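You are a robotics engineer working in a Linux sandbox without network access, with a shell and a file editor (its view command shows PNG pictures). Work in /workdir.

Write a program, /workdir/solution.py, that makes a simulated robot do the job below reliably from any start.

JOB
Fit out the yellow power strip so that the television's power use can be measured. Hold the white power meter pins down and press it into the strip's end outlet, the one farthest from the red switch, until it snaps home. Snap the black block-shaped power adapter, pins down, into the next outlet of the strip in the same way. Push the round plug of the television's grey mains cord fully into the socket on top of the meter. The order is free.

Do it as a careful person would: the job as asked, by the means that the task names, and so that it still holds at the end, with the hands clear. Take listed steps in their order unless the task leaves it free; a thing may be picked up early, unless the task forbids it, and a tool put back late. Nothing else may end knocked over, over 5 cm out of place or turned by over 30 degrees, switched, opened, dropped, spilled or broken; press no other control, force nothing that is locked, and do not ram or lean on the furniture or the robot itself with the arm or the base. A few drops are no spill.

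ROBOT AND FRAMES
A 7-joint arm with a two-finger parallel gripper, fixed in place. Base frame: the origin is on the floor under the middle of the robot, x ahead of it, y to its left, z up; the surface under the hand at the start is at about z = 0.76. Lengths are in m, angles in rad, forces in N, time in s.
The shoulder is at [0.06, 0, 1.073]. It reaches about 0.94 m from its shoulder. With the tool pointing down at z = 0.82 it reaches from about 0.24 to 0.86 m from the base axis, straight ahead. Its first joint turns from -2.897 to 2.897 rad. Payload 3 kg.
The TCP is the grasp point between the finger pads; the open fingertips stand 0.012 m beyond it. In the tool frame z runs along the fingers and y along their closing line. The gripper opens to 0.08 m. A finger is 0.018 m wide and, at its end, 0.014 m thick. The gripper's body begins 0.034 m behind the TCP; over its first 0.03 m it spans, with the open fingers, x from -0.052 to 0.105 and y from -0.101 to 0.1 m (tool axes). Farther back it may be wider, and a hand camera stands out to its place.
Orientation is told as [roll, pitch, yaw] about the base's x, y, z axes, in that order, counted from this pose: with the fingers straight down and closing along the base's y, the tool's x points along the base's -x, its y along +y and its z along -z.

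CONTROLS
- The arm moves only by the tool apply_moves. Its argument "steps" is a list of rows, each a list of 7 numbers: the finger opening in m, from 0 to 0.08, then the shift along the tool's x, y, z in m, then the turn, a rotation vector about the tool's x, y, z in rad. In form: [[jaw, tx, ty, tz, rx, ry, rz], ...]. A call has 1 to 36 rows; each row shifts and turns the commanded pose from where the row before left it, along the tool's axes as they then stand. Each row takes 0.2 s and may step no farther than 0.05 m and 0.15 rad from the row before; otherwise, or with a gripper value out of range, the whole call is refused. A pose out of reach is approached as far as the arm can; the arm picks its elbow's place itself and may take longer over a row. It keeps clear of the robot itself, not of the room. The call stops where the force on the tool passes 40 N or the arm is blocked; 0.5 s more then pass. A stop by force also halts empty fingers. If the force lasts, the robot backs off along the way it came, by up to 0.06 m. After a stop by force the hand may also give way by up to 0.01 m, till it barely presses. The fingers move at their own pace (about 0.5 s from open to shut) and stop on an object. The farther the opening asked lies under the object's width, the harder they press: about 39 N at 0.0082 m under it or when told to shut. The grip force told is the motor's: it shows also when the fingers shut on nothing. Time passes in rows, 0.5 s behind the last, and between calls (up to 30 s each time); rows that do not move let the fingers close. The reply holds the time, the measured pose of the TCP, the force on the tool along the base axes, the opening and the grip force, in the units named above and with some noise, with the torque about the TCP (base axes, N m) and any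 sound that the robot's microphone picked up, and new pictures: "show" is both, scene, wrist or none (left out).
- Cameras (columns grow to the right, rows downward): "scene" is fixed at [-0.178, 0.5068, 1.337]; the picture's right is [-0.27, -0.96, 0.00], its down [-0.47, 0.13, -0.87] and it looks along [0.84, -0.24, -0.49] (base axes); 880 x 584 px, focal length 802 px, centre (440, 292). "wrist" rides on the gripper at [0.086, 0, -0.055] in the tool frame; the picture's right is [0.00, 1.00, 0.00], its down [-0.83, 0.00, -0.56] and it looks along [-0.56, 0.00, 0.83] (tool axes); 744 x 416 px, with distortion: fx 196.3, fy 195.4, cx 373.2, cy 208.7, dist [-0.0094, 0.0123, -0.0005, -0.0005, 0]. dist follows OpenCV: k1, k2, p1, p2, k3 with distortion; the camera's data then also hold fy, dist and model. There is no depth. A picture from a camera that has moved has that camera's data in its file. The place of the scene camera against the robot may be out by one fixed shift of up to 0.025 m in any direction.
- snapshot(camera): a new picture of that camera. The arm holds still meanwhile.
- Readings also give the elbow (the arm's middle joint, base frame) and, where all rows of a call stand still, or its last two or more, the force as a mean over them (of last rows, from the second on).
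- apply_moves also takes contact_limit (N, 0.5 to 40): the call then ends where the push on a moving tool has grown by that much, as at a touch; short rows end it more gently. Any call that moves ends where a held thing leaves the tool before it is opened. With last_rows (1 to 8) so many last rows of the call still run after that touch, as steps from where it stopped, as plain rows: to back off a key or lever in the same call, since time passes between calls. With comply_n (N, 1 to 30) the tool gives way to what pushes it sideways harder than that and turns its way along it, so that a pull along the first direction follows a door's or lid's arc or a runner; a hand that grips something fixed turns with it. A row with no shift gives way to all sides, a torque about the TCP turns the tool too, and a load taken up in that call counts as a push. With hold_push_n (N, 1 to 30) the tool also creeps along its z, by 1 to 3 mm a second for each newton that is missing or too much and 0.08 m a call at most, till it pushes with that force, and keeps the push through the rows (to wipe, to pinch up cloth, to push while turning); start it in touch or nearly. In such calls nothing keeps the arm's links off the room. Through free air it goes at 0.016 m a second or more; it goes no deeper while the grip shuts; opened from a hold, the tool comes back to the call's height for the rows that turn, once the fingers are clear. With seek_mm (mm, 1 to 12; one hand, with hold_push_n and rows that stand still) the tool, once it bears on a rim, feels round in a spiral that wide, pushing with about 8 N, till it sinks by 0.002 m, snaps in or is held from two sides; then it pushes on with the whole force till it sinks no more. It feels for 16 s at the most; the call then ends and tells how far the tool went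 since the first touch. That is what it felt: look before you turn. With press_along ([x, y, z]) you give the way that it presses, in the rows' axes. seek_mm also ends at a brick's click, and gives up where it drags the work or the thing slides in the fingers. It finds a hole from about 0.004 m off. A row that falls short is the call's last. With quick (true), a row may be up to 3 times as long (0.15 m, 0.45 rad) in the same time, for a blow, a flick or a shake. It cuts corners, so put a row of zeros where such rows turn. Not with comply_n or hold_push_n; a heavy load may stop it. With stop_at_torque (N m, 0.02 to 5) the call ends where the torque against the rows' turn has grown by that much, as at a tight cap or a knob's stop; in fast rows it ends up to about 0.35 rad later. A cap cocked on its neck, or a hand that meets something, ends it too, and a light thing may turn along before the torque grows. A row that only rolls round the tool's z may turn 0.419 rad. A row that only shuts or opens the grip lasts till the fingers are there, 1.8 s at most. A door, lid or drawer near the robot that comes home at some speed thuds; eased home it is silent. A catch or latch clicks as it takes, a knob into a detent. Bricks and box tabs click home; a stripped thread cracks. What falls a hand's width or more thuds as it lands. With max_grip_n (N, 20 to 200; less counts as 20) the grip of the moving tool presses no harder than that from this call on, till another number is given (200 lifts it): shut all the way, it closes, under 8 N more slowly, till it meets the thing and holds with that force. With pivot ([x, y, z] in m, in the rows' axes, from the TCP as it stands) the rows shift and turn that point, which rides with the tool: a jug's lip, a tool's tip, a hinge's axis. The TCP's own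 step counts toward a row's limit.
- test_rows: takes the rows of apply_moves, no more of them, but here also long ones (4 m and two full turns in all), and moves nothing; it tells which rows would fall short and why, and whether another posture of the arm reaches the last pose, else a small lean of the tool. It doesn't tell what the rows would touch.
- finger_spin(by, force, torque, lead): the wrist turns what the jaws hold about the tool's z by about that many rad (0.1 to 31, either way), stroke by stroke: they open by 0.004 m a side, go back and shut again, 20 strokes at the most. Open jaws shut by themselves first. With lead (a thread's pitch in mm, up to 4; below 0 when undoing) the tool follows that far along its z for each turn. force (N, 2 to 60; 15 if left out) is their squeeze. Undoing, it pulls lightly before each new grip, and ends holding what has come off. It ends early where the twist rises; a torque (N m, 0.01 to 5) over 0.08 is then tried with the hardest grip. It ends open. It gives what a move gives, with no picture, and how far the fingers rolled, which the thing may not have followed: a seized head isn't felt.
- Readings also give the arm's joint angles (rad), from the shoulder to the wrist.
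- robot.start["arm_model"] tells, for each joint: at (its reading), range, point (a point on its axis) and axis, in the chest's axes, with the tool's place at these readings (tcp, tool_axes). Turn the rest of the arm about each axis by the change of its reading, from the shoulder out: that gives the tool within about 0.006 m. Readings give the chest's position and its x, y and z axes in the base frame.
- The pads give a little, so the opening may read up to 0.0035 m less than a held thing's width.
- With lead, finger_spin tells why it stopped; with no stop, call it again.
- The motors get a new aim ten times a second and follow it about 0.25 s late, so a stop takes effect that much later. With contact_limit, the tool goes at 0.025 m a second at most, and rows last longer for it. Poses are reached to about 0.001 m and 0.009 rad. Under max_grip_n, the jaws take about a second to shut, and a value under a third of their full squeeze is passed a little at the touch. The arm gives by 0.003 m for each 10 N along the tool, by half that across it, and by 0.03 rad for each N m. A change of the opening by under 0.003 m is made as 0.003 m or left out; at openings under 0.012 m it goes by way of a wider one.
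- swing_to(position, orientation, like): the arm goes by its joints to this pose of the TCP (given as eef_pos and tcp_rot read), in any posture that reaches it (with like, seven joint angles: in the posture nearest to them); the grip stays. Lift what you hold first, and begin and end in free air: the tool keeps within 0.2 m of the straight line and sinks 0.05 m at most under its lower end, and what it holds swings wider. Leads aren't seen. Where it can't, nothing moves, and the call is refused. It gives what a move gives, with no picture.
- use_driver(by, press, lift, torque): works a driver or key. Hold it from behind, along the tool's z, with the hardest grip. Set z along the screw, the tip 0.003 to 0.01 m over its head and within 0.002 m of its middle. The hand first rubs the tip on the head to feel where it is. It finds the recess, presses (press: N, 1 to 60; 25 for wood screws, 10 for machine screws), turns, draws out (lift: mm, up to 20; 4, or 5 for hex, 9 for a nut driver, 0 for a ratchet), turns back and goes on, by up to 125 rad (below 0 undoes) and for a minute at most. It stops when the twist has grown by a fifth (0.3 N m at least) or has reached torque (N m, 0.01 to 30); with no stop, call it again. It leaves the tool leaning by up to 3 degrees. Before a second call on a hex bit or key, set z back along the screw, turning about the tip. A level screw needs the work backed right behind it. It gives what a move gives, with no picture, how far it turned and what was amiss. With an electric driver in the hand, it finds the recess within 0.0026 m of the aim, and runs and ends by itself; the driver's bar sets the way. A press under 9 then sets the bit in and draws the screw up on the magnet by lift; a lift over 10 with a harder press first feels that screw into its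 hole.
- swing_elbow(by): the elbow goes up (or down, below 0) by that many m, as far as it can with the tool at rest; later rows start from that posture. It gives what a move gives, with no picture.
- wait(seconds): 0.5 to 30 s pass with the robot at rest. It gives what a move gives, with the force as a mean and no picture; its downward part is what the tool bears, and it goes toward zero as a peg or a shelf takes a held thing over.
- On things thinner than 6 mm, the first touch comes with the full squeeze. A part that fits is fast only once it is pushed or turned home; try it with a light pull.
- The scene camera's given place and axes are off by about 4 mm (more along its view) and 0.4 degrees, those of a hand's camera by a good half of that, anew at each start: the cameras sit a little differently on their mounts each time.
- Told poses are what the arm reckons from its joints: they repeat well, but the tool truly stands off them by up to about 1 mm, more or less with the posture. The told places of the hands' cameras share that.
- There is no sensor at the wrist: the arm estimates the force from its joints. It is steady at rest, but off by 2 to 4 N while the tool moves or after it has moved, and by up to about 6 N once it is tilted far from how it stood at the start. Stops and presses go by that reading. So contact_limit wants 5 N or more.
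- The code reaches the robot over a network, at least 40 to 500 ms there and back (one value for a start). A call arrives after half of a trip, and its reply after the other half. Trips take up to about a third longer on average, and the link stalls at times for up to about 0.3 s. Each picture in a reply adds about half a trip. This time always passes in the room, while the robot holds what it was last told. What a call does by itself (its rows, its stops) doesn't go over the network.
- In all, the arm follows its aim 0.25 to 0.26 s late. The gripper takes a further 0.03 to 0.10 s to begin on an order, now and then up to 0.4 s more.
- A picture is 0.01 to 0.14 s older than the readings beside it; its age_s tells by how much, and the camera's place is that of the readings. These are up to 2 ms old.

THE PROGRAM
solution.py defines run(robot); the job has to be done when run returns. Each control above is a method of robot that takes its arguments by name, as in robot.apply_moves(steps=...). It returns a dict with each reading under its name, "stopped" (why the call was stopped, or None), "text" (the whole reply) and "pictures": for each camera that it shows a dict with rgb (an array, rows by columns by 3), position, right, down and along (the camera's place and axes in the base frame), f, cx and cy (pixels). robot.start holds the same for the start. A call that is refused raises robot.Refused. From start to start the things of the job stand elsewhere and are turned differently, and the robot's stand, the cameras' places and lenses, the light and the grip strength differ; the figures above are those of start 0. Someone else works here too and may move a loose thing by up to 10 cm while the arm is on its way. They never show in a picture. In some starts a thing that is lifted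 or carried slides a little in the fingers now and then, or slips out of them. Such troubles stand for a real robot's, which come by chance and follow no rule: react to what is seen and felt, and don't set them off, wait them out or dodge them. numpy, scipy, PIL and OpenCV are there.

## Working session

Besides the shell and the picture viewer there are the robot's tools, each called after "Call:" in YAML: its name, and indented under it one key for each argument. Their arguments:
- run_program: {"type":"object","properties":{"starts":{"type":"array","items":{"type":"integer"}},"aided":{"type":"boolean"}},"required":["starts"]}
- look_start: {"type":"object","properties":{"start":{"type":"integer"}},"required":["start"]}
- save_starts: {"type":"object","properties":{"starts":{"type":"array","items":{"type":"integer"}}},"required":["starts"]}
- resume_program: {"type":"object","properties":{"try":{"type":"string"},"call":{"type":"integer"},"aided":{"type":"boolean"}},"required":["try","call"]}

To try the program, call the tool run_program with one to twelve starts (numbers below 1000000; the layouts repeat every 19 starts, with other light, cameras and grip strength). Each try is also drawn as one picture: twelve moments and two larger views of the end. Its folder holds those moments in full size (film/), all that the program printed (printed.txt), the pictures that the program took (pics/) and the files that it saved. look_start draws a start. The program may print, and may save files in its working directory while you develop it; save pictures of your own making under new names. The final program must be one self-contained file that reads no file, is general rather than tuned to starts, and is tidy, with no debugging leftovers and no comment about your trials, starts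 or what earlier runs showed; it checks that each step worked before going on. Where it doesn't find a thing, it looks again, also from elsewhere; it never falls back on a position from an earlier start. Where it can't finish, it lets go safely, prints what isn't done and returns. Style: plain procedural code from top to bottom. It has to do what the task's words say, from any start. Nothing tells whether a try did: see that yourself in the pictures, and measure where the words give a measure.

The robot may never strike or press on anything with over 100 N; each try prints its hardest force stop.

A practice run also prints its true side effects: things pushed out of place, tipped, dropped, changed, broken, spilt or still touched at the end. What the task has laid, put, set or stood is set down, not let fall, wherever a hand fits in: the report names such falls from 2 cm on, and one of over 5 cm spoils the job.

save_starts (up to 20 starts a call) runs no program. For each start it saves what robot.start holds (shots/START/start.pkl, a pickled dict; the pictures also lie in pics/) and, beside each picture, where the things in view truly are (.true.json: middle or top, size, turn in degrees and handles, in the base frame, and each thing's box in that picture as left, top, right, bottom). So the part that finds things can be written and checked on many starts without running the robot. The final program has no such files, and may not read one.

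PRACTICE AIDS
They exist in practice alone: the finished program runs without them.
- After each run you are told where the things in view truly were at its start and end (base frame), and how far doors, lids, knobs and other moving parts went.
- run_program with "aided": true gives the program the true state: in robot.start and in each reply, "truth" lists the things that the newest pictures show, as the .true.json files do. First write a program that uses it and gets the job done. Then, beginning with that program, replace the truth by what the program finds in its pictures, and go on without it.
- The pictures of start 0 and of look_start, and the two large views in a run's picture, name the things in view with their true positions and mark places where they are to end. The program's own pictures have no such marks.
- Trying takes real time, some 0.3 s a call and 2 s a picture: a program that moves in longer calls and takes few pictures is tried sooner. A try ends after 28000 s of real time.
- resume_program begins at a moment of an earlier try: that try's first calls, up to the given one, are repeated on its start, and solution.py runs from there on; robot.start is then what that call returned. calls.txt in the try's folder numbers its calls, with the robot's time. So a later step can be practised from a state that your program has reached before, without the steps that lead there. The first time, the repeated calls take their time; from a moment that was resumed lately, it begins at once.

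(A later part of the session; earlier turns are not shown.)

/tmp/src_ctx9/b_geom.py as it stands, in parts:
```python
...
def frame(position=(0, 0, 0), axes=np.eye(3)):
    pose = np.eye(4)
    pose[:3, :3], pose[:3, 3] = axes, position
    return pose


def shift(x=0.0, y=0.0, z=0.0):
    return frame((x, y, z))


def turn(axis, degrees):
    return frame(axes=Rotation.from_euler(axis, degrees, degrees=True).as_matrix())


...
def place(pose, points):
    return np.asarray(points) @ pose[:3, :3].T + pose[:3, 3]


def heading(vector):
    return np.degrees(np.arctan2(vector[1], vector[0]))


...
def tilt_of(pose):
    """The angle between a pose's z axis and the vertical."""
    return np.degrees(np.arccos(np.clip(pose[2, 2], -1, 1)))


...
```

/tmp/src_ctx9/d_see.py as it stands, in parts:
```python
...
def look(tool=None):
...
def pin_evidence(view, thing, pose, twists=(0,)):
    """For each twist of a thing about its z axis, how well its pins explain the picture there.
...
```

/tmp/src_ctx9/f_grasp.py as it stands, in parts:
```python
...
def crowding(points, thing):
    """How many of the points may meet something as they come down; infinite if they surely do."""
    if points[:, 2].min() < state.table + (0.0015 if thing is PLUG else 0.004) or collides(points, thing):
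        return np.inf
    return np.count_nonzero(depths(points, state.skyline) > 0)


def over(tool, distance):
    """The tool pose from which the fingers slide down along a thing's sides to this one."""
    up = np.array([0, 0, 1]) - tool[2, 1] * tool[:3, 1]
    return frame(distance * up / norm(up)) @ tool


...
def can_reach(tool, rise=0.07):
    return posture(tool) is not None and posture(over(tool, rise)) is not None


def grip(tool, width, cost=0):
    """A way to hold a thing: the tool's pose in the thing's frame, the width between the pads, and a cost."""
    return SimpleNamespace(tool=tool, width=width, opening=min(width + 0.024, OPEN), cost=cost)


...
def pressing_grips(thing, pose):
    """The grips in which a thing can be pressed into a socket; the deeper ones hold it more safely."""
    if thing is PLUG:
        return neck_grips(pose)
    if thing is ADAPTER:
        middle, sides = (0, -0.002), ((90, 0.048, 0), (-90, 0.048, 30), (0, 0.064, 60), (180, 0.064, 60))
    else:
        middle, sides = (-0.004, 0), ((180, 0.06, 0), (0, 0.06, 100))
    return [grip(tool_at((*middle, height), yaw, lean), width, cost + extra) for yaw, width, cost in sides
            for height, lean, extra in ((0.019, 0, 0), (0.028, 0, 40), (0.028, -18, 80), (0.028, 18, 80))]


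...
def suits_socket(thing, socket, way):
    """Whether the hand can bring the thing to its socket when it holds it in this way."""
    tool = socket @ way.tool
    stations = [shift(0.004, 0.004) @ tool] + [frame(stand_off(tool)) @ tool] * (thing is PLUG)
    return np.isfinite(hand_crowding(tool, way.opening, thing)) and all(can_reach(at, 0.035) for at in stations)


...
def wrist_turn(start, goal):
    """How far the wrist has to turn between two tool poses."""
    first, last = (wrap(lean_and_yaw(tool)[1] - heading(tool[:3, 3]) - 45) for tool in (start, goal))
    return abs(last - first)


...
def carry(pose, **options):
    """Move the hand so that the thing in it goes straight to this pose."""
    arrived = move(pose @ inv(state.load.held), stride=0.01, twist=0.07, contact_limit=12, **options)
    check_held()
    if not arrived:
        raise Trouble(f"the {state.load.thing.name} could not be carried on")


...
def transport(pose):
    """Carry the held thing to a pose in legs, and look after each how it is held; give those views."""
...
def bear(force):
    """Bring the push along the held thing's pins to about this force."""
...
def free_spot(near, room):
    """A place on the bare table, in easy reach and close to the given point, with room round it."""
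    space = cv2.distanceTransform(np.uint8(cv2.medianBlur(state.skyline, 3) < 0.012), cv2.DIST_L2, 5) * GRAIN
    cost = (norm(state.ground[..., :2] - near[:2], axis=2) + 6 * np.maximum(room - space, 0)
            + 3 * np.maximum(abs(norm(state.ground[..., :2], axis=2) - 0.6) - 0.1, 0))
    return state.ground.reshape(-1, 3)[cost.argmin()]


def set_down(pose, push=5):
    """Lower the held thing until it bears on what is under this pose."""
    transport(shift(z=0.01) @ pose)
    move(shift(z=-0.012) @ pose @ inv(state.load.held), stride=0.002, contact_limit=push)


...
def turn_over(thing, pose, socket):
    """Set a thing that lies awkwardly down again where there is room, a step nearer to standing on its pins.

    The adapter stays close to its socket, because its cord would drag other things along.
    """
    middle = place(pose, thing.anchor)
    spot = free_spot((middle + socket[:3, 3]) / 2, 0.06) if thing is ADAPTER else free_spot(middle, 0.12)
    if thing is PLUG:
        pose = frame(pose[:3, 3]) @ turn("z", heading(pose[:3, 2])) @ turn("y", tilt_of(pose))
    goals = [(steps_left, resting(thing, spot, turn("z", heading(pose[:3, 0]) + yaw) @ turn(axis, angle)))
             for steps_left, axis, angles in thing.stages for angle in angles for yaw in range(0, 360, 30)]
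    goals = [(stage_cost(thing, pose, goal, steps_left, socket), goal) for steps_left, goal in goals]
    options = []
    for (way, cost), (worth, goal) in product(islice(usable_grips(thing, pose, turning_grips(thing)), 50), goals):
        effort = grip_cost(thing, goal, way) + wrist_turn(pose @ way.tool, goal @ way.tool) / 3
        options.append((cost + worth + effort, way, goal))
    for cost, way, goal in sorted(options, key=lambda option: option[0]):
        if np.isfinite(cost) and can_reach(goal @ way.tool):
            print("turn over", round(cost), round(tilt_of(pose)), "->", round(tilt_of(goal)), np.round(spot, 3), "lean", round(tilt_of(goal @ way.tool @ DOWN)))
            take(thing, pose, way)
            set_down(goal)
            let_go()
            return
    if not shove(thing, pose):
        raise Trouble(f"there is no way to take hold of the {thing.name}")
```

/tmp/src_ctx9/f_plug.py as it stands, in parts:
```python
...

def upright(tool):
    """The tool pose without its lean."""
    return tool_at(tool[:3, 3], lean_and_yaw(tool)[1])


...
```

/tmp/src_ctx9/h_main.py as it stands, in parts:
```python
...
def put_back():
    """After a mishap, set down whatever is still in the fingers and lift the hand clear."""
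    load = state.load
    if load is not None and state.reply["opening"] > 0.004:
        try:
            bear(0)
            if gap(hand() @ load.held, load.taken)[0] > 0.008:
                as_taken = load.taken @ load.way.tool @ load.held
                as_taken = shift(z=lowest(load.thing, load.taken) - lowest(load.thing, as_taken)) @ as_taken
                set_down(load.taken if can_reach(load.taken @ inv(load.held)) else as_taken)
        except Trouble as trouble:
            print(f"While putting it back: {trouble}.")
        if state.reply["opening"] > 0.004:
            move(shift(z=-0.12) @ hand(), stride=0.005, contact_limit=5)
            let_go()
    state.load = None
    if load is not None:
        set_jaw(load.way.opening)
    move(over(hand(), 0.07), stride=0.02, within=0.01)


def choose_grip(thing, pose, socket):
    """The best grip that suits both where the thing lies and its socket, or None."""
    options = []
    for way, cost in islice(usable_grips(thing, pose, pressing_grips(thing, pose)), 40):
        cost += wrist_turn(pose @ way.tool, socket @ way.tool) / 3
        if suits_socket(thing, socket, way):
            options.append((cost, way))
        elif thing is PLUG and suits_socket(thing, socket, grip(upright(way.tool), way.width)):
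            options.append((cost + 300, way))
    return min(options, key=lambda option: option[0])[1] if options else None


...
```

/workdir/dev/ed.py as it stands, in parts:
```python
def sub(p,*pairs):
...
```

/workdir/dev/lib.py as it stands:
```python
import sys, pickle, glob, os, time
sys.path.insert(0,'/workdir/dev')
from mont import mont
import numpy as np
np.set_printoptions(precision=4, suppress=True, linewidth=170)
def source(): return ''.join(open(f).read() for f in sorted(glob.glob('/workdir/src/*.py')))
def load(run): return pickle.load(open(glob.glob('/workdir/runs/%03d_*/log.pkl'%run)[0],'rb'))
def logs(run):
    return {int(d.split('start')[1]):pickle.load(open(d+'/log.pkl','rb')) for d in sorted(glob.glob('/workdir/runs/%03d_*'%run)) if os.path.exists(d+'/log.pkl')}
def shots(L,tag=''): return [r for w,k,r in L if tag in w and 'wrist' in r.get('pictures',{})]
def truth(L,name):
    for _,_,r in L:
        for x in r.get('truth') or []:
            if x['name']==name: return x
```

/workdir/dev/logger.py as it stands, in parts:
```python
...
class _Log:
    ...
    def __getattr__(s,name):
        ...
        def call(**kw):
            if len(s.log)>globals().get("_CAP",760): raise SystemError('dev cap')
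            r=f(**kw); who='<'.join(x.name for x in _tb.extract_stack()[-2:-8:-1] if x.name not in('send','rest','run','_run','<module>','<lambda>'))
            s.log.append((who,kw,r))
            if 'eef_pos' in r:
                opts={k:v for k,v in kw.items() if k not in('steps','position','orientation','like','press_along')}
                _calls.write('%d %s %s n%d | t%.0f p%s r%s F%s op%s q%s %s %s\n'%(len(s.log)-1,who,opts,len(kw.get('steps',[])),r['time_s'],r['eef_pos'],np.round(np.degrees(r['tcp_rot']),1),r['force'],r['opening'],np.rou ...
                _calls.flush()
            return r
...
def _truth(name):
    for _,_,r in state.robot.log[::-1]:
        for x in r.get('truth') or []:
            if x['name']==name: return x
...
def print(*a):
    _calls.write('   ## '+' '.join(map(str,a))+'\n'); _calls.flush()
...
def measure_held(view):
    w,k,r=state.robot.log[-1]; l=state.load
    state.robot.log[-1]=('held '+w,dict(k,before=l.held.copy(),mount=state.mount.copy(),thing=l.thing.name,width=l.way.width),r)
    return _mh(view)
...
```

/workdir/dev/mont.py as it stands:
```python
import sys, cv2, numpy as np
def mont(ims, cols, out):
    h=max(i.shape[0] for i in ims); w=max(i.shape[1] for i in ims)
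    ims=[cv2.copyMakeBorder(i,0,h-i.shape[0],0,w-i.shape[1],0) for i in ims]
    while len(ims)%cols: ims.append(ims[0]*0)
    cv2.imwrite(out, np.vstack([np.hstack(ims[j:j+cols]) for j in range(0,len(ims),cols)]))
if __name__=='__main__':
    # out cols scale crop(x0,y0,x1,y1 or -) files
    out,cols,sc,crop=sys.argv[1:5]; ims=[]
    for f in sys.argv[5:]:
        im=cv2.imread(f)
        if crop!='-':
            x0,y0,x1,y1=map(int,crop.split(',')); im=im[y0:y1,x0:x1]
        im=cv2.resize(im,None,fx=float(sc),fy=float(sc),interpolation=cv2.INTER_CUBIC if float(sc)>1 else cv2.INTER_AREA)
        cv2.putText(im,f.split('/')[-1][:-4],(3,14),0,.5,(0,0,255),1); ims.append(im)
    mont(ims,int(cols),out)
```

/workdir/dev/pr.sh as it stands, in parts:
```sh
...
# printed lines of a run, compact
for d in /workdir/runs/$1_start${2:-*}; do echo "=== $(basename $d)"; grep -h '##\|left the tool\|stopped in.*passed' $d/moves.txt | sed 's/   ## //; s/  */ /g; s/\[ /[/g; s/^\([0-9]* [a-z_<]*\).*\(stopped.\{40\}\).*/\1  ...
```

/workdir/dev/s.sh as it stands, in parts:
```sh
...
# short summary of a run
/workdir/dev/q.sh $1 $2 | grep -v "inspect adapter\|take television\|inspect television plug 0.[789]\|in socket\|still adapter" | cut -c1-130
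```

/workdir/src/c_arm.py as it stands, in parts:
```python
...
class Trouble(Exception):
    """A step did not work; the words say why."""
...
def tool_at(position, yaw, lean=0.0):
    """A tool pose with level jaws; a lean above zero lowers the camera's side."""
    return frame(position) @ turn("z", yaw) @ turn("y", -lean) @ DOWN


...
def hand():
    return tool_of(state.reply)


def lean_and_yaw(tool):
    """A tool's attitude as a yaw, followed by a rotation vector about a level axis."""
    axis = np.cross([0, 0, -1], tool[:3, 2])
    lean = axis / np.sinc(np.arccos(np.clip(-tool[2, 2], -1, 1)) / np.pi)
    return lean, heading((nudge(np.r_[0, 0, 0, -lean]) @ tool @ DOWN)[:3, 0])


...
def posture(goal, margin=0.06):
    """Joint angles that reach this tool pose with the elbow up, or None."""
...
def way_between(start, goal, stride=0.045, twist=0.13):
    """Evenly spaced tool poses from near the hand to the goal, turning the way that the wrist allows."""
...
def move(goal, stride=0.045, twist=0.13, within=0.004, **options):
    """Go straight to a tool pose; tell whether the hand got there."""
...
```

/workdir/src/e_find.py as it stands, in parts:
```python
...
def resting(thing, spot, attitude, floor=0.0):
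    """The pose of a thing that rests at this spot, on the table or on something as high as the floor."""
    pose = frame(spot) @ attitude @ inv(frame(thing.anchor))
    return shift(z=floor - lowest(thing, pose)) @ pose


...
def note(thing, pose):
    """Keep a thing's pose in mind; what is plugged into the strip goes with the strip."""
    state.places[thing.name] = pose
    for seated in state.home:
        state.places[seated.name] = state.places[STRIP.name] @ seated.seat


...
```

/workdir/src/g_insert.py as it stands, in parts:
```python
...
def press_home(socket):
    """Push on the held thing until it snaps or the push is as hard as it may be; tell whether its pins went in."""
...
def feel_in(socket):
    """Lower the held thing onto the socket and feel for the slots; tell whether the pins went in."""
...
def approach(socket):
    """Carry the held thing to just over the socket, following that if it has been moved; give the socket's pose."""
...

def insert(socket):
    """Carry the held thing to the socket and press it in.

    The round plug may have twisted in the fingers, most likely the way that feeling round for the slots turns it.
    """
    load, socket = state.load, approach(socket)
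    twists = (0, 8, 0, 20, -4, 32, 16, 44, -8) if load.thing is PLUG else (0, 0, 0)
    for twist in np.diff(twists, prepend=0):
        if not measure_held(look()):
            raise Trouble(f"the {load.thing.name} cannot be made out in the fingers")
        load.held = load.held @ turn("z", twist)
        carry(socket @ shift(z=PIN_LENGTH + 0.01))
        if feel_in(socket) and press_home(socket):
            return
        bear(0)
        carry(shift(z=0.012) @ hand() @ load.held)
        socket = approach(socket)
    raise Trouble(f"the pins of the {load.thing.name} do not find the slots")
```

```bash
cd /workdir; cat > /tmp/e.py <<'EOF'
import sys; sys.path.insert(0,'/workdir/dev')
from ed import sub
sub('f_plug.py',
 (('def upright(tool):',None),'''def leaning(tool, lean):
    """The tool pose with this lean in place of its own."""
    return tool_at(tool[:3, 3], lean_and_yaw(tool)[1], lean)


def stand_cost(stand, socket, lean):
    """How awkward it is to stand the held plug up in this pose, swing the hand to a lean and go on to the socket."""
    tool = stand @ inv(state.load.held)
    joints = [posture(tool), posture(over(tool, 0.03)), posture(leaning(tool, lean))]
    if any(angles is None for angles in joints):
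        return np.inf
    effort = norm(joints[0] - state.reply["joint angles"]) + norm(joints[0] - joints[2])
    crowd = max(crowding(place(at, np.vstack([BODY, WRIST])), PLUG) for at in (tool, leaning(tool, lean)))
    return 5 * crowd + 30 * effort + 10 * tilt_of(stand) + wrist_turn(tool, socket @ inv(state.load.held))


def choose_stand(spot, socket, lean):
    """The best pose in which to stand the held plug on its pins at this spot."""
    facing = turn("z", heading(state.load.held[2, :3]))
    stand = min((resting(PLUG, spot, turn("z", yaw) @ facing @ turn("y", tilt) @ inv(facing))
                 for yaw in range(0, 360, 15) for tilt in (0, 7, 14)), key=lambda at: stand_cost(at, socket, lean))
    print("stand", stand_cost(stand, socket, lean), np.round(spot, 3), lean_and_yaw(stand @ inv(state.load.held)), tilt_of(stand))
    if np.isinf(stand_cost(stand, socket, lean)):
        raise Trouble("there is no room to stand the plug up")
    return stand


def swing_hand(lean, enough=lambda: False):
    """Press the held plug onto the table, and swing the hand about its neck toward this lean."""
    load, neck = state.load, place(state.load.held, NECK)
    pose = hand() @ load.held
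    stand = shift(*place(pose, (0, 0, -PIN_LENGTH))) @ turn("z", lean_and_yaw(pose @ DOWN)[1]) @ shift(z=PIN_LENGTH)
    for tool in way_between(hand(), leaning(hand(), lean), twist=0.25)[1:]:
        bear(25)
        over_pins = np.r_[place(stand, NECK)[:2], place(hand(), neck)[2]]
        move(frame(over_pins - place(tool, neck)) @ tool, twist=0.06, within=0.01)
        load.held = frame(neck - place(inv(hand()) @ stand, NECK)) @ inv(hand()) @ stand
        print("stood", state.reply["force"], round(tilt_of(hand() @ DOWN)), _truth("television plug")["tilt"])
        if enough():
            break
    carry(shift(z=0.02) @ stand)
    measure_held(look())


def ready_for(socket, most_lean):
    """Whether the hand can bring the plug to the socket as it holds it now, leaning no more than this."""
    way = grip(inv(state.load.held), NECK_WIDTH)
    return tilt_of(way.tool @ DOWN) < most_lean and suits_socket(PLUG, socket, way)


def straighten(socket):
    """If the hand leans too much for the socket, stand the plug on its pins and swing the hand upright over it."""
    spot = free_spot(place(state.load.taken, PLUG.anchor), 0.06)
    for _ in range(4):
        if ready_for(socket, 55):
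            return
        set_down(choose_stand(spot, socket, 0))
        swing_hand(0, lambda: ready_for(socket, 25))
    raise Trouble("the plug cannot be straightened in the fingers")


def read_twist(socket):
    """Find how the plug has twisted in the fingers, over the bare table and with the hand leaning so its pins show."""
    load, lean, twists, evidence = state.load, 24, np.arange(-90, 91, 2), 0
    stand = choose_stand(free_spot((socket + load.taken)[:3, 3] / 2, 0.08), socket, lean)
    if place(inv(load.held), CAMERA)[2] > 0.075:
        set_down(stand)
        swing_hand(lean)
    for yaw in (0, 12, 24, -12, -24):
        view = transport(shift(z=0.02) @ stand @ turn("z", yaw))[-1]
        evidence += gaussian_filter1d(pin_evidence(view, PLUG, view.tool @ load.held, twists), 2)
        print("read", twists[evidence.argmax()], round(evidence.max(), 2), place(inv(load.held), CAMERA))
    load.held = load.held @ turn("z", twists[evidence.argmax()])
    straighten(socket)


'''))
sub('g_insert.py',
 (('def insert(socket):',None),'''def insert(socket):
    """Carry the held thing to the socket and press it in; the round plug may have twisted in the fingers."""
    load = state.load
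    for again in range(3):
        if again and load.thing is PLUG:
            read_twist(socket)
        for twist in np.diff((0, 8, 0, 20) if load.thing is PLUG else (0,), prepend=0):
            socket = approach(socket)
            if not measure_held(look()):
                raise Trouble(f"the {load.thing.name} cannot be made out in the fingers")
            load.held = load.held @ turn("z", twist)
            carry(socket @ shift(z=PIN_LENGTH + 0.01))
            if feel_in(socket) and press_home(socket):
                return
            bear(0)
            carry(shift(z=0.012) @ hand() @ load.held)
    raise Trouble(f"the pins of the {load.thing.name} do not find the slots")


'''))
sub('h_main.py',
 ('grip(upright(way.tool), way.width)','grip(leaning(way.tool, 0), way.width)'),
 ('''                set_down(load.taken if can_reach(load.taken @ inv(load.held)) else as_taken)
''','''                goal = load.taken if can_reach(load.taken @ inv(load.held)) else as_taken
                if load.thing is ADAPTER:
                    goal = shift(*(spot_for(ADAPTER, load.taken) - place(goal, ADAPTER.anchor))[:2]) @ goal
                set_down(goal)
'''))
sub('f_grasp.py',
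 ('''def set_down(pose, push=5):''','''def spot_for(thing, pose):
    """Where to set down a thing that had this pose; the adapter goes toward its socket, to keep its cord slack."""
    middle, socket = place(pose, thing.anchor), state.places[STRIP.name] @ thing.seat
    return free_spot((middle + socket[:3, 3]) / 2, 0.06) if thing is ADAPTER else free_spot(middle, 0.12)


def set_down(pose, push=5):'''),
 (('''    """Set a thing that lies awkwardly''','''    if thing is PLUG:
        pose = frame(pose[:3, 3])'''),'''    """Set a thing that lies awkwardly down again where there is room, a step nearer to standing on its pins."""
    spot = spot_for(thing, pose)
'''))
EOF
python3 /tmp/e.py; grep -n "upright(" src/*; python3 - <<'EOF'
import numpy as np
for l in (0,10,15,18,20,24,30):
    a=np.radians(l); x=0.086*np.cos(a)+0.055*np.sin(a); z=0.042+0.055*np.cos(a)-0.086*np.sin(a); print(l,round(z,3),round(np.degrees(np.arctan2(x,z))))
EOF
cat > dev/res3.py <<'EOF'

_ft=find_twist
def find_twist(pose):
    n=_ft.__dict__['n']=_ft.__dict__.get('n',0)+1
    off=(45,-40,30,-60,65,-28)[int(state.robot.start['eef_pos'][0]*1e4)%6] if n==1 else 0
    p=_ft(pose)@turn('z',off); note(PLUG,p); print('INJECT',off); return p
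EOF
sed -i 's/get("_CAP",760)/get("_CAP",700)/' dev/logger.py; dev/build.sh dev/res3.py
```

```text
0 0.097 42
10 0.081 49
15 0.073 53
18 0.068 56
20 0.064 57
24 0.057 60
30 0.047 65
```

```bash
cd /workdir; sed -i 's/state.load, 24, np.arange/state.load, 28, np.arange/; s/CAMERA)\[2\] > 0.075/CAMERA)[2] > 0.062/' src/f_plug.py; dev/build.sh dev/res3.py
cat > dev/r.sh <<'EOF'
#!/bin/bash
# twist reading summary
for d in /workdir/runs/$1_start*; do echo "== $(basename $d)"; grep "##" $d/moves.txt | awk '/INJECT/{p=1} p' | awk '/truth plug/{t=$0; next} /stood|stand|afresh|putting|INJECT|NOT|snap|Error/{print} /read /{n++; if(n%5==1)s=""; s=s" "$3"("$4")"; if(n%5==0)print "   read"s, $7, t} /seek/{print "   seek", t}' | sed 's/ *## */ /g; s/truth plug: //' | cut -c1-150; done
EOF
chmod +x dev/r.sh
```

```text
(no output)
```

Call:
run_program:
  starts: [2017,2003,2006,2013]
  aided: true

```text
start 2017: the program ran to its end; ended at 1297 s after 700 calls; force stops 0; side effects: none; picture: runs/054_start2017/film.png
truly, at the start (base frame, m): second board outlet middle [0.493, 0.57, 0.794], turned -33.0 degrees; right board outlet middle [0.6, 0.5, 0.794], turned -33.0 degrees; television plug middle [0.774, 0.25, 0.793], turned 108.0 degrees; meter outlet middle [0.427, 0.337, 0.82], turned -52.0 degrees; power adapter middle [0.379, 0.506, 0.791], turned -45.0 degrees; meter mode key middle [0.402, 0.4, 0.804], slid to -0.0 (shut 0.0, open 0.001); meter reset key middle [0.416, 0.382, 0.81], slid to -0.0 (shut 0.0, open 0.001); power board switch middle [0.347, 0.664, 0.796], turned to 12.0 degrees (shut -12.0, open 12.0); power meter middle [0.409, 0.359, 0.782], turned -52.0 degrees; power board middle [0.478, 0.579, 0.777], turned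 -33.0 degrees
truly, at the end (base frame, m): television plug middle [0.704, 0.472, 0.784], turned -99.0 degrees; meter outlet middle [0.603, 0.498, 0.838], turned -33.0 degrees; gamepad plug middle [0.756, 0.521, 0.791], turned -91.0 degrees; meter reset key middle [0.577, 0.538, 0.84], slid to -0.0 (shut 0.0, open 0.001); power meter middle [0.572, 0.518, 0.809], turned -33.0 degrees; meter mode key middle [0.557, 0.551, 0.84], slid to -0.0 (shut 0.0, open 0.001); console power switch middle [0.862, 0.435, 0.832], slid to 0.012 (shut 0.0, open 0.012); console reset button middle [0.862, 0.403, 0.831], slid to -0.0 (shut 0.0, open 0.003); gamepad cord middle [0.772, 0.595, 0.767]; game cartridge middle [0.901, 0.474, 0.828], turned -91.0 degrees; sixteen-bit game console middle [0.891, 0.474, 0.794], turned -91.0 degrees; power adapter middle [0.491, 0.566, 0.811], turned -33.0 degrees; phono plug middle [0.849, 0.312, 0.765], turned 164.0 degrees; power board middle [0.479, 0.579, 0.777], turned -33.0 degrees; television mains cord middle [0.87, 0.28, 0.786]; adapter cord middle [0.785, 0.703, 0.771]
truly, parts that move: meter mode key slides from 0 (shut) to 1 (open) mm: -0 at the start, -0 to -0 on the way, -0 at the end; meter reset key slides from 0 (shut) to 1 (open) mm: -0 at the start, -0 to -0 on the way, -0 at the end; power board switch turns from -12 (shut) to 12 (open) degrees: 12 at the start, 12 to 12 on the way, 12 at the end; console power switch slides from 0 (shut) to 12 (open) mm: 12 at the start, 12 to 12 on the way, 12 at the end; console reset button slides from 0 (shut) to 3 (open) mm: -0 at the start, -0 to -0 on the way, -0 at the end; television remote power key slides from 0 (shut) to 1 (open) mm: -0 at the start, -0 to -0 on the way,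 -0 at the end; television remote source key slides from 0 (shut) to 1 (open) mm: -0 at the start, -0 to -0 on the way, -0 at the end; television remote one key slides from 0 (shut) to 1 (open) mm: -0 at the start, -0 to -0 on the way, -0 at the end
CRASH s(steps=rows, **options)
                  ~~~~~~~~~~~~~~~~~~~~~~~^^^^^^^^^^^^^^^^^^^^^^^
  File "solution.py", line 1607, in call
    if len(s.log)>globals().get("_CAP",700): raise SystemError('dev cap')
                                             ^^^^^^^^^^^^^^^^^^^^^^^^^^^^
SystemError: dev cap

start 2003: the program ran to its end; ended at 1333 s after 701 calls; force stops 0; side effects: none; picture: runs/054_start2003/film.png
truly, at the start (base frame, m): second board outlet middle [0.493, 0.57, 0.794], turned -33.0 degrees; right board outlet middle [0.6, 0.5, 0.794], turned -33.0 degrees; television plug middle [0.745, 0.271, 0.793], turned 78.0 degrees; meter outlet middle [0.427, 0.337, 0.82], turned -52.0 degrees; meter mode key middle [0.402, 0.4, 0.804], slid to -0.0 (shut 0.0, open 0.001); meter reset key middle [0.416, 0.382, 0.81], slid to -0.0 (shut 0.0, open 0.001); power adapter middle [0.379, 0.506, 0.791], turned -45.0 degrees; power meter middle [0.409, 0.359, 0.782], turned -52.0 degrees; power board switch middle [0.347, 0.664, 0.796], turned to 12.0 degrees (shut -12.0, open 12.0); power board middle [0.478, 0.579, 0.777], turned -33.0 degrees
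truly, at the end (base frame, m): television plug middle [0.603, 0.533, 0.859], turned -28.0 degrees; meter outlet middle [0.602, 0.531, 0.838], turned -28.0 degrees; light pen plug middle [0.732, 0.168, 0.767], turned 45.0 degrees; light pen middle [0.828, 0.128, 0.767], turned -45.0 degrees; television mains cord middle [0.845, 0.331, 0.808]; phono plug middle [0.85, 0.313, 0.765], turned 164.0 degrees; television remote power key middle [0.938, 0.193, 0.779], slid to -0.0 (shut 0.0, open 0.001); television remote one key middle [0.949, 0.182, 0.779], slid to -0.0 (shut 0.0, open 0.001); console reset button middle [0.862, 0.403, 0.831], slid to -0.0 (shut 0.0, open 0.003); television remote source key middle [0.952, 0.214, 0.779], slid to -0.0 (shut 0.0, open 0.001); television remote two key middle [0.957, 0.195, 0.779], slid to -0.0 (shut 0.0, open 0.001); television remote four key middle [0.961, 0.174, 0.779], slid to -0.0 (shut 0.0, open 0.001); television remote three key middle [0.966, 0.207, 0.779], slid to -0.0 (shut 0.0, open 0.001); television remote five key middle [0.969, 0.187, 0.779], slid to -0.0 (shut 0.0, open 0.001); television remote seven key middle [0.972, 0.167, 0.779], slid to -0.0 (shut 0.0, open 0.001); television remote six key middle [0.978, 0.199, 0.779], slid to -0.0 (shut 0.0, open 0.001)
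truly, parts that move: meter mode key slides from 0 (shut) to 1 (open) mm: -0 at the start, -0 to -0 on the way, -0 at the end; meter reset key slides from 0 (shut) to 1 (open) mm: -0 at the start, -0 to -0 on the way, -0 at the end; power board switch turns from -12 (shut) to 12 (open) degrees: 12 at the start, 12 to 12 on the way, 12 at the end; console reset button slides from 0 (shut) to 3 (open) mm: -0 at the start, -0 to -0 on the way, -0 at the end; console power switch slides from 0 (shut) to 12 (open) mm: 12 at the start, 12 to 12 on the way, 12 at the end; universal remote mute key slides from 0 (shut) to 1 (open) mm: -0 at the start, -0 to -0 on the way, -0 at the end; television remote power key slides from 0 (shut) to 1 (open) mm: -0 at the start, -0 to -0 on the way, -0 at the end; television remote source key slides from 0 (shut) to 1 (open) mm: -0 at the start, -0 to -0 on the way, -0 at the end
CRASH s(steps=rows, **options)
                  ~~~~~~~~~~~~~~~~~~~~~~~^^^^^^^^^^^^^^^^^^^^^^^
  File "solution.py", line 1607, in call
    if len(s.log)>globals().get("_CAP",700): raise SystemError('dev cap')
                                             ^^^^^^^^^^^^^^^^^^^^^^^^^^^^
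SystemError: dev cap

start 2006: the program ran to its end; ended at 1327 s after 700 calls; force stops 0; side effects: tv plug was dropped, not set down; picture: runs/054_start2006/film.png
truly, at the start (base frame, m): second board outlet middle [0.493, 0.57, 0.794], turned -33.0 degrees; right board outlet middle [0.6, 0.5, 0.794], turned -33.0 degrees; television plug middle [0.497, 0.233, 0.793], turned -105.0 degrees; meter outlet middle [0.427, 0.337, 0.82], turned -52.0 degrees; meter reset key middle [0.416, 0.382, 0.81], slid to -0.0 (shut 0.0, open 0.001); meter mode key middle [0.402, 0.4, 0.804], slid to -0.0 (shut 0.0, open 0.001); power adapter middle [0.379, 0.506, 0.791], turned -45.0 degrees; power meter middle [0.409, 0.359, 0.782], turned -52.0 degrees; power board switch middle [0.347, 0.664, 0.796], turned to 12.0 degrees (shut -12.0, open 12.0); power board middle [0.478, 0.579, 0.777], turned -33.0 degrees
truly, at the end (base frame, m): television plug middle [0.449, 0.264, 0.775], turned -16.0 degrees; meter outlet middle [0.603, 0.499, 0.838], turned -33.0 degrees; meter reset key middle [0.578, 0.539, 0.84], slid to -0.0 (shut 0.0, open 0.001); meter mode key middle [0.558, 0.552, 0.84], slid to -0.0 (shut 0.0, open 0.001); power meter middle [0.573, 0.519, 0.809], turned -33.0 degrees; power adapter middle [0.491, 0.567, 0.811], turned -33.0 degrees; power board middle [0.479, 0.579, 0.777], turned -33.0 degrees; gamepad plug middle [0.756, 0.521, 0.791], turned -91.0 degrees; power board switch middle [0.348, 0.664, 0.796], turned to 12.0 degrees (shut -12.0, open 12.0); gamepad cord middle [0.772, 0.595, 0.767]; light pen plug middle [0.732, 0.168, 0.767], turned 45.0 degrees; phono plug middle [0.849, 0.312, 0.765], turned 164.0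 degrees; sixteen-bit game console middle [0.891, 0.474, 0.794], turned -91.0 degrees; phono plug middle [0.718, 0.736, 0.765], turned -37.0 degrees; adapter cord middle [0.785, 0.702, 0.771]; phono plug middle [0.731, 0.75, 0.765], turned -27.0 degrees
truly, parts that move: meter reset key slides from 0 (shut) to 1 (open) mm: -0 at the start, -0 to -0 on the way, -0 at the end; meter mode key slides from 0 (shut) to 1 (open) mm: -0 at the start, -0 to -0 on the way, -0 at the end; power board switch turns from -12 (shut) to 12 (open) degrees: 12 at the start, 12 to 12 on the way, 12 at the end; console power switch slides from 0 (shut) to 12 (open) mm: 12 at the start, 12 to 12 on the way, 12 at the end; console reset button slides from 0 (shut) to 3 (open) mm: -0 at the start, -0 to -0 on the way, -0 at the end; television remote power key slides from 0 (shut) to 1 (open) mm: -0 at the start, -0 to -0 on the way, -0 at the end; television remote one key slides from 0 (shut) to 1 (open) mm: -0 at the start, -0 to -0 on the way, -0 at the end; television remote two key slides from 0 (shut) to 1 (open) mm: -0 at the start, -0 to -0 on the way, -0 at the end
CRASH s(steps=rows, **options)
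                  ~~~~~~~~~~~~~~~~~~~~~~~^^^^^^^^^^^^^^^^^^^^^^^
  File "solution.py", line 1607, in call
    if len(s.log)>globals().get("_CAP",700): raise SystemError('dev cap')
                                             ^^^^^^^^^^^^^^^^^^^^^^^^^^^^
SystemError: dev cap

start 2013: the program ran to its end; ended at 1012 s after 493 calls; force stops 0; side effects: none; picture: runs/054_start2013/film.png
truly, at the start (base frame, m): second board outlet middle [0.493, 0.641, 0.794], turned -33.0 degrees; right board outlet middle [0.6, 0.571, 0.794], turned -33.0 degrees; television plug middle [0.548, 0.289, 0.793], turned 141.0 degrees; meter outlet middle [0.427, 0.407, 0.82], turned -52.0 degrees; meter reset key middle [0.416, 0.452, 0.81], slid to -0.0 (shut 0.0, open 0.001); meter mode key middle [0.402, 0.47, 0.804], slid to -0.0 (shut 0.0, open 0.001); power meter middle [0.409, 0.429, 0.782], turned -52.0 degrees; power adapter middle [0.379, 0.577, 0.791], turned -45.0 degrees
truly, at the end (base frame, m): television plug middle [0.604, 0.57, 0.857], turned -33.0 degrees; meter outlet middle [0.604, 0.569, 0.838], turned -33.0 degrees; meter reset key middle [0.578, 0.609, 0.84], slid to -0.0 (shut 0.0, open 0.001); meter mode key middle [0.558, 0.622, 0.84], slid to -0.0 (shut 0.0, open 0.001); power meter middle [0.573, 0.589, 0.809], turned -33.0 degrees; power adapter middle [0.492, 0.638, 0.811], turned -33.0 degrees; power board middle [0.48, 0.65, 0.777], turned -33.0 degrees; gamepad plug middle [0.756, 0.592, 0.791], turned -91.0 degrees; console power switch middle [0.862, 0.505, 0.832], slid to 0.012 (shut 0.0, open 0.012); gamepad cord middle [0.772, 0.665, 0.767]; console reset button middle [0.862, 0.473, 0.831], slid to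 -0.0 (shut 0.0, open 0.003); game cartridge middle [0.901, 0.544, 0.828], turned -91.0 degrees; sixteen-bit game console middle [0.891, 0.544, 0.794], turned -91.0 degrees; phono plug middle [0.719, 0.806, 0.765], turned -37.0 degrees; adapter cord middle [0.785, 0.773, 0.771]; phono plug middle [0.731, 0.821, 0.765], turned -27.0 degrees
truly, parts that move: meter reset key slides from 0 (shut) to 1 (open) mm: -0 at the start, -0 to -0 on the way, -0 at the end; meter mode key slides from 0 (shut) to 1 (open) mm: -0 at the start, -0 to -0 on the way, -0 at the end; power board switch turns from -12 (shut) to 12 (open) degrees: 12 at the start, 12 to 12 on the way, 12 at the end; console power switch slides from 0 (shut) to 12 (open) mm: 12 at the start, 12 to 12 on the way, 12 at the end; console reset button slides from 0 (shut) to 3 (open) mm: -0 at the start, -0 to -0 on the way, -0 at the end; universal remote mute key slides from 0 (shut) to 1 (open) mm: -0 at the start, -0 to -0 on the way, -0 at the end; television remote power key slides from 0 (shut) to 1 (open) mm: -0 at the start, -0 to -0 on the way, -0 at the end; television remote one key slides from 0 (shut) to 1 (open) mm: -0 at the start, -0 to -0 on the way, -0 at the end
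```

```bash
cd /workdir; dev/r.sh 054
```

```text
== 054_start2003
 INJECT 45
   seek dyaw 41 tilt 4/1 d [-0.  2.  2.]
   seek dyaw 33 tilt 1/3 d [-0.  3.  2.]
   seek dyaw 40 tilt 3/1 d [0. 3. 1.]
   seek dyaw 24 tilt 6/4 d [-1.  3.  2.]
 stand 167.14085200155392 [0.605 0.352 0.761] (array([-0.3006, -0.3147, -0.    ]), np.float64(-41.74234603855929)) 0.0
   read 70(0.69) 70(0.99) 72(1.42) 68(2.21) 68(2.95) 0.0692] dyaw 42 tilt 8/1 d [1. 0. 1.]
 Starting afresh: the television plug could not be carried on.
 INJECT 0
   seek dyaw -1 tilt 7/1 d [-1. -1.  3.]
== 054_start2006
 INJECT -28
   seek dyaw -29 tilt 12/21 d [10. -6.  6.]
 Starting afresh: the socket is no longer where it was.
 INJECT 0
 stand 243.71972349003047 [0.492 0.264 0.76 ] (array([-1.3052, -0.6322, -0.    ]), np.float64(115.84219270373633)) 0.0
 stood [-0.2, -3.9, 21.2] 69 1
 stood [3.2, -3.0, 17.1] 55 4
 stood [3.3, -3.4, 15.8] 41 1
 stood [4.7, -6.1, 20.2] 28 0
 stood [2.7, -4.6, 19.8] 14 3
 stood [3.3, -4.9, 15.9] 0 17
 stand 86.81466275529097 [0.492 0.264 0.76 ] (array([-0.3101,  0.364 ,  0.    ]), np.float64(39.15788052922388)) 0.0
 stood [-3.9, -5.4, 18.9] 14 2
 stood [-5.4, -5.0, 21.5] 0 7
 stand 65.66701182833033 [0.492 0.264 0.76 ] (array([-0.2334,  0.295 ,  0.    ]), np.float64(38.73411571160791)) 0.0
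 stood [-1.8, -5.3, 16.6] 12 1
 stand 59.432178760292636 [0.492 0.264 0.76 ] (array([-0.2141,  0.2622,  0.    ]), np.float64(39.03490974738874)) 0.0
 stood [-3.4, -5.3, 20.5] 10 1
 Starting afresh: the plug cannot be straightened in the fingers.
 While putting it back: the television plug could not be carried on.
 INJECT 0
 stand 369.4281886705591 [0.47 0.27 0.76] (array([-1.3179, -0.4682, -0.    ]), np.float64(109.55666846869968)) 14.0
 stood [3.2, -5.7, 12.7] 67 4
 stood [2.5, -5.3, 18.5] 54 4
 stood [3.1, -5.4, 10.0] 40 1
 stood [2.7, -5.9, 21.4] 27 1
 stood [3.8, -5.6, 16.0] 13 11
 stood [2.8, -1.5, 10.4] 0 31
 stand 96.41901255250188 [0.47 0.27 0.76] (array([-0.2742,  0.6561,  0.    ]), np.float64(22.068178755608624)) 0.0
 stood [-3.0, -2.3, 19.0] 28 1
 stood [-6.3, -4.2, 20.4] 14 6
 stood [-4.4, -2.6, 16.9] 1 28
 stand 68.93521257238466 [0.47 0.27 0.76] (array([-0.1959,  0.5737,  0.    ]), np.float64(21.939797812749735)) 0.0
 stood [-1.3, -2.6, 21.3] 23 3
 stood [-5.1, -5.1, 25.2] 11 10
 stand 43.81387109985047 [0.47 0.27 0.76] (array([-0.116 ,  0.3436,  0.    ]), np.float64(21.21218907165831)) 0.0
 stood [-6.0, -5.3, 31.4] 10 13
 Starting afresh: the plug cannot be straightened in the fingers.
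== 054_start2013
 INJECT 45
   seek dyaw 46 tilt 2/1 d [1. 1. 0.]
   seek dyaw 46 tilt 1/0 d [-0.  0.  1.]
   seek dyaw 51 tilt 1/0 d [-0.  1.  1.]
   seek dyaw 42 tilt 1/1 d [1. 1. 1.]
 stand 93.11838758954246 [0.518 0.469 0.761] (array([0.0266, 0.0442, 0.    ]), np.float64(-170.0156106884638)) 0.0
 stood [2.6, 0.8, 18.5] 15 1
 stood [3.5, 0.7, 21.2] 28 5
 Starting afresh: the television plug could not be carried on.
 INJECT 0
   seek dyaw 3 tilt 1/1 d [-1. -0.  1.]
 press 32 snap 0.8 [-2.3, -5.3, 24.2]
== 054_start2017
 INJECT 30
 Starting afresh: the television plug is not between the fingers.
 Starting afresh: there is no way to take hold of the television plug.
 Starting afresh: there is no way to take hold of the television plug.
 Starting afresh: there is no way to take hold of the television plug.
 Starting afresh: there is no way to take hold of the television plug.
 Starting afresh: there is no way to take hold of the television plug.
 Starting afresh: there is no way to take hold of the television plug.
 Starting afresh: there is no way to take hold of the television plug.
 Starting afresh: there is no way to take hold of the television plug.
 Starting afresh: there is no way to take hold of the television plug.
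 Starting afresh: there is no way to take hold of the television plug.
```

```bash
cd /workdir; awk '/INJECT/{p=1} p' runs/054_start2017/moves.txt | grep "##\|take\|transport" | head -42 | cut -c1-150; cd dev; python3 - <<'EOF'
from lib import *
L=pickle.load(open('/workdir/runs/054_start2017/log.pkl','rb'))
print([(i,w.split('<')[1] if '<' in w else w) for i,(w,k,r) in enumerate(L) if r.get('pictures') and 235<i<300])
EOF
```

```text
   ## INJECT 30
   ##   truth plug: dyaw 30 tilt 0/0 d [-1. -1. -2.]
   ## take television plug yaw -92.0 lean 0 theta 0 crowd 1
237 move<travel<take<advance<plug_in {} n3 | t453 p[0.6709, 0.2934, 1.0083] r[   0.2  -25.1 -135.1] F[0.9, -0.5, -1.0] op0.035 q[ 0.45  0.82  0.07  0.
238 travel<take<advance<plug_in {} n0 | t461 p[0.7736, 0.2495, 1.0082] r[ -0.3  -0.4 -92. ] F[0.9, -0.3, -0.7] op0.035 q[ 0.35  0.76 -0.03  1.09  0.01
239 move<travel<take<advance<plug_in {} n3 | t462 p[0.7732, 0.2494, 0.8872] r[ -0.4   0.  -91.9] F[0.0, 1.3, -0.3] op0.035 q[ 0.35  0.87 -0.03  1.22  
240 look<take<advance<plug_in {'show': 'wrist'} n1 | t463 p[0.7733, 0.2493, 0.8871] r[ -0.4   0.  -91.9] F[0.2, 1.4, -0.2] op0.035 q[ 0.35  0.87 -0.03
   ## unmoved 0.69 [ -0.   0.  -0. -20.   4.  -0.]
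241 move<take<advance<plug_in {'contact_limit': 10} n2 | t467 p[0.7737, 0.2497, 0.8158] r[  0.    0.1 -91.9] F[0.4, -0.1, 1.2] op0.035 q[ 0.34  0.98 -
242 look<take<advance<plug_in {'show': 'wrist'} n1 | t468 p[0.7735, 0.2496, 0.8155] r[  0.    0.  -91.9] F[0.5, -0.1, 1.0] op0.035 q[ 0.34  0.98 -0.  
   ## unmoved 0.67 [  1.  -1.  -0. -16.   5.   1.]
243 set_jaw<take<advance<plug_in {} n4 | t470 p[0.7738, 0.2495, 0.8158] r[  0.    0.  -91.9] F[1.5, 0.3, 0.5] op0.0125 q[ 0.34  0.98 -0.    1.22  0.  
   ## transport [0, 10, 10, 10, 10, 10, 10, 10, 10, 10, 10, 10]
244 transport<approach<insert<advance<plug_in {'contact_limit': 12} n11 | t473 p[0.7736, 0.2496, 0.8255] r[  0.   -0.1 -52.6] F[0.6, -0.7, -0.9] op0.0
245 look<transport<approach<insert {'show': 'wrist'} n1 | t474 p[0.7737, 0.2496, 0.8255] r[  0.   -0.2 -52.7] F[0.7, -0.6, -0.9] op0.0125 q[ 0.26  0.9
   ## held 0.86 [-0.1  0.1 -0.2 -1.  -3.6  0.4]
   ##   truth plug: dyaw 30 tilt 2/4 d [-1. -1. -2.]
   ## transport [9, 10, 10, 10, 10, 10, 10, 10, 10, 10, 10, 10]
246 transport<approach<insert<advance<plug_in {'contact_limit': 12} n11 | t477 p[0.7741, 0.2487, 0.8263] r[  0.6   0.7 -13.2] F[1.4, 0.1, -1.4] op0.01
247 look<transport<approach<insert {'show': 'wrist'} n1 | t478 p[0.7739, 0.249, 0.826] r[  0.6   0.7 -13.2] F[1.2, 0.1, -1.4] op0.0125 q[ 0.18  0.98  
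   ## held 0.86 [-0.1  0.1  0.   0.4 -0.7  0.1]
   ##   truth plug: dyaw 29 tilt 2/5 d [-1. -1. -2.]
   ## transport [9, 10, 12, 12, 12, 12, 12, 12, 12, 12, 12, 12]
248 transport<approach<insert<advance<plug_in {'contact_limit': 12} n11 | t484 p[0.6768, 0.3199, 0.8291] r[ 2.1 -0.2 25.8] F[1.6, 0.2, 0.2] op0.0 q[ 0
   ## Starting afresh: the television plug is not between the fingers.
   ## in socket television plug 0.15
   ## depth [ 147.  -110.6  -56.3   -1.1    8.7  -71.3]
   ## inspect television plug 0.63 [0.695 0.466 0.78 ] 64 0.001
   ## in socket television plug 0.78
   ## depth [ 91.5  17.9 -62.3 -36.5  59.5  55.4]
   ## inspect television plug 0.78 [0.697 0.468 0.779] 67 0.0
   ## depth [ 91.5  17.9 -62.3 -36.5  59.5  55.4]
   ## shove 0 -121
   ## shove 45 -76
   ## shove -45 -166
   ## shove 90 -31
   ## shove -90 149
   ## Starting afresh: there is no way to take hold of the television plug.
   ## in socket television plug 0.74
   ## depth [ 91.6  17.5 -62.3 -37.2  59.4  53.9]
   ## inspect television plug 0.76 [0.697 0.468 0.779] 64 0.0
   ## depth [ 91.7  17.8 -62.7 -44.5  47.9  34.6]
[(240, 'take'), (242, 'take'), (245, 'transport'), (247, 'transport'), (254, 'inspect_strip'), (258, 'inspect_strip'), (262, 'inspect_strip'), (266, 'inspect_strip'), (270, 'inspect_strip'), (274, 'look_round'), (278, 'look_round'), (282, 'look_round'), (286, 'look_round'), (290, 'look_round'), (294, 'look_round'), (297, 'look_wide'), (299, 'look_wide')]
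```

```bash
cd /workdir/dev; python3 - <<'EOF'
from lib import *
import cv2
L=pickle.load(open('/workdir/runs/054_start2017/log.pkl','rb'))
mont([L[i][2]['pictures']['wrist']['rgb'][40:340,210:540,::-1].copy() for i in (247,286,290,294)],4,'/workdir/v/a.png')
EOF
```

```text
(no output)
```

View /workdir/v/a.png

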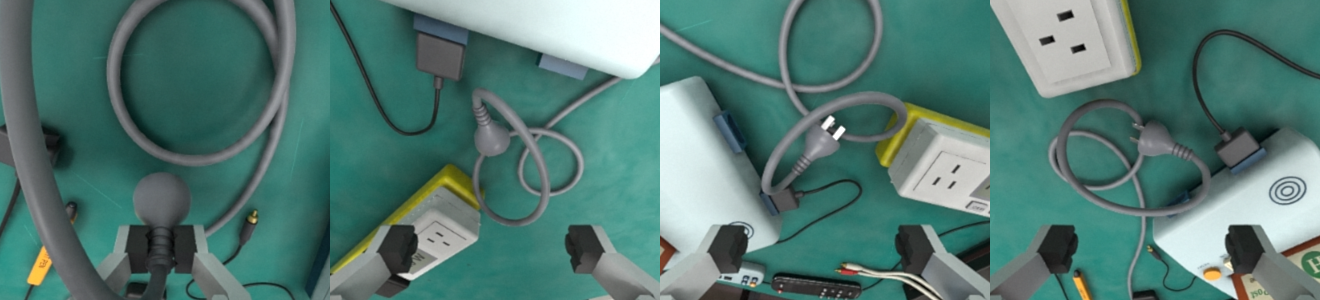

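```bash
cd /workdir; for s in 2013 2003; do grep -B7 -m1 "could not be carried" runs/054_start$s/moves.txt | sed 's/<advance<plug_in//; s/<insert//' | cut -c1-235; done; echo; grep -A12 -m1 "seek \[" <(awk '/INJECT/{p=1} p' runs/054_start2006/moves.txt) | sed 's/<advance<plug_in//; s/<insert//' | cut -c1-200
```

```text
   ## read -56 1.47 [0.0384 0.0939 0.0503]
   ## transport [19, 28, 29, 29, 29, 30]
356 transport<read_twist {'contact_limit': 12} n5 | t730 p[0.5181, 0.4704, 0.847] r[  -2.2  -27.1 -147. ] F[0.2, -0.9, -0.8] op0.0112 q[ 0.42  0.98  0.52  1.22 -0.27  1.49 -2.79]  
357 look<transport<read_twist {'show': 'wrist'} n1 | t731 p[0.5182, 0.4704, 0.8471] r[  -2.2  -27.1 -147.1] F[0.2, -1.0, -0.8] op0.0112 q[ 0.42  0.98  0.52  1.22 -0.27  1.49 -2.79]  
   ## held 0.65 [ 0.1 -0.3  5.   1.5 -6.1 -0.9]
   ##   truth plug: dyaw 66 tilt 9/6 d [8. 4. 5.]
358 move<carry<transport<read_twist {'contact_limit': 12} n2 | t733 p[0.5176, 0.4678, 0.8446] r[  -3.4  -29.  -146.4] F[0.7, -3.0, 1.4] op0.0111 q[ 0.42  1.01  0.53  1.18 -0.26  1.53 -2.8 ] stopped in row 2: the force on the tool chang
   ## Starting afresh: the television plug could not be carried on.
   ##   truth plug: dyaw 106 tilt 4/1 d [1. 0. 2.]
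340 move<carry {'contact_limit': 12} n3 | t678 p[0.5946, 0.4946, 0.909] r[   0.5  -20.6 -153.3] F[0.1, 0.4, -0.3] op0.0108 q[ 0.84  1.28 -0.48  0.44  0.52  1.83 -2.96]  
341 move<carry {'contact_limit': 12} n1 | t679 p[0.5948, 0.4947, 0.9092] r[   0.6  -20.6 -153.3] F[1.9, 0.5, 0.3] op0.0108 q[ 0.84  1.25 -0.44  0.47  0.48  1.81 -2.96]  
342 move<carry {'contact_limit': 12} n1 | t680 p[0.595, 0.4942, 0.9085] r[   0.6  -20.6 -153.3] F[1.3, 0.3, 0.1] op0.0108 q[ 0.83  1.26 -0.43  0.46  0.47  1.82 -2.96]  
343 move<carry<feel_in<advance {'contact_limit': 12} n2 | t681 p[0.5948, 0.4947, 0.9084] r[   0.5  -20.6 -153.3] F[1.0, -0.1, 0.5] op0.0108 q[ 0.83  1.25 -0.41  0.48  0.45  1.81 -2.96]  
344 move<carry<feel_in<advance {'contact_limit': 12} n2 | t682 p[0.5952, 0.4945, 0.9078] r[   0.5  -20.5 -152.7] F[0.2, 1.3, 0.4] op0.0108 q[ 0.82  1.22 -0.31  0.52  0.36  1.78 -2.96]  
345 move<carry<feel_in<advance {'contact_limit': 12} n1 | t683 p[0.5946, 0.4949, 0.9063] r[   0.6  -20.6 -152.8] F[0.3, 0.4, 0.2] op0.0108 q[ 0.82  1.22 -0.32  0.52  0.36  1.78 -2.96]  
   ## Starting afresh: the television plug could not be carried on.

   ## seek [-6.2 -1.3  4.6 -0.1  2.4  1.8]  it sank and bears again, or is held from t
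279 lower<press_home {'contact_limit': 32} n11 | t559 p[0.601, 0.5004, 0.8682] r[  1.9 -37.2 146.9] F[4.0, -2.5, 16.7] op0.0109 q[ 0.3   1.16  0.58  0.94  0.06  1.4  -1.95]  
280 press_home {} n2 | t560 p[0.6011, 0.5003, 0.8679] r[  1.9 -37.1 146.8] F[4.4, -2.2, 16.0] op0.0109 q[ 0.3   1.16  0.58  0.94  0.06  1.4  -1.95]  
   ## press 32  -8.0 [4.4, -2.2, 16.0]
281 bear<press_home<advance {} n1 | t561 p[0.6009, 0.5004, 0.8678] r[  2.  -37.2 146.8] F[3.9, -2.3, 16.2] op0.0109 q[ 0.3   1.16  0.58  0.94  0.06  1.4  -1.95]  
282 bear<press_home {} n1 | t562 p[0.6003, 0.5007, 0.8684] r[  2.2 -36.7 146.7] F[4.0, -1.9, 8.0] op0.0109 q[ 0.3   1.15  0.58  0.95  0.06  1.4  -1.95]  
283 bear<press_home<advance {} n1 | t564 p[0.6, 0.5008, 0.8684] r[  2.2 -36.7 146.7] F[3.5, -2.4, 8.1] op0.0109 q[ 0.3   1.15  0.58  0.95  0.06  1.4  -1.95]  
284 bear<press_home {} n1 | t564 p[0.5999, 0.5009, 0.8687] r[  2.4 -36.6 146.7] F[3.9, -2.5, 4.3] op0.0109 q[ 0.31  1.15  0.58  0.95  0.06  1.4  -1.94]  
285 bear<press_home<advance {} n1 | t566 p[0.5998, 0.501, 0.8688] r[  2.4 -36.6 146.7] F[3.7, -2.4, 4.4] op0.0109 q[ 0.31  1.15  0.58  0.95  0.06  1.4  -1.94]  
286 lower<press_home {'contact_limit': 32} n11 | t568 p[0.6044, 0.4986, 0.8618] r[  1.6 -37.3 146.9] F[8.1, -8.8, 25.2] op0.0105 q[ 0.3   1.18  0.58  0.92  0.06  1.4  -1.96]  
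287 press_home {} n2 | t570 p[0.6035, 0.4993, 0.8618] r[  1.6 -37.2 146.9] F[6.9, -7.7, 25.7] op0.0102 q[ 0.3   1.17  0.58  0.93  0.06  1.4  -1.96]  
   ## press 35  -14.1 [6.9, -7.7, 25.7]
288 bear<press_home<advance {} n1 | t571 p[0.603, 0.4998, 0.8618] r[  1.6 -37.3 146.9] F[6.0, -6.8, 25.7] op0.0102 q[ 0.31  1.17  0.58  0.93  0.06  1.4  -1.96]  
```

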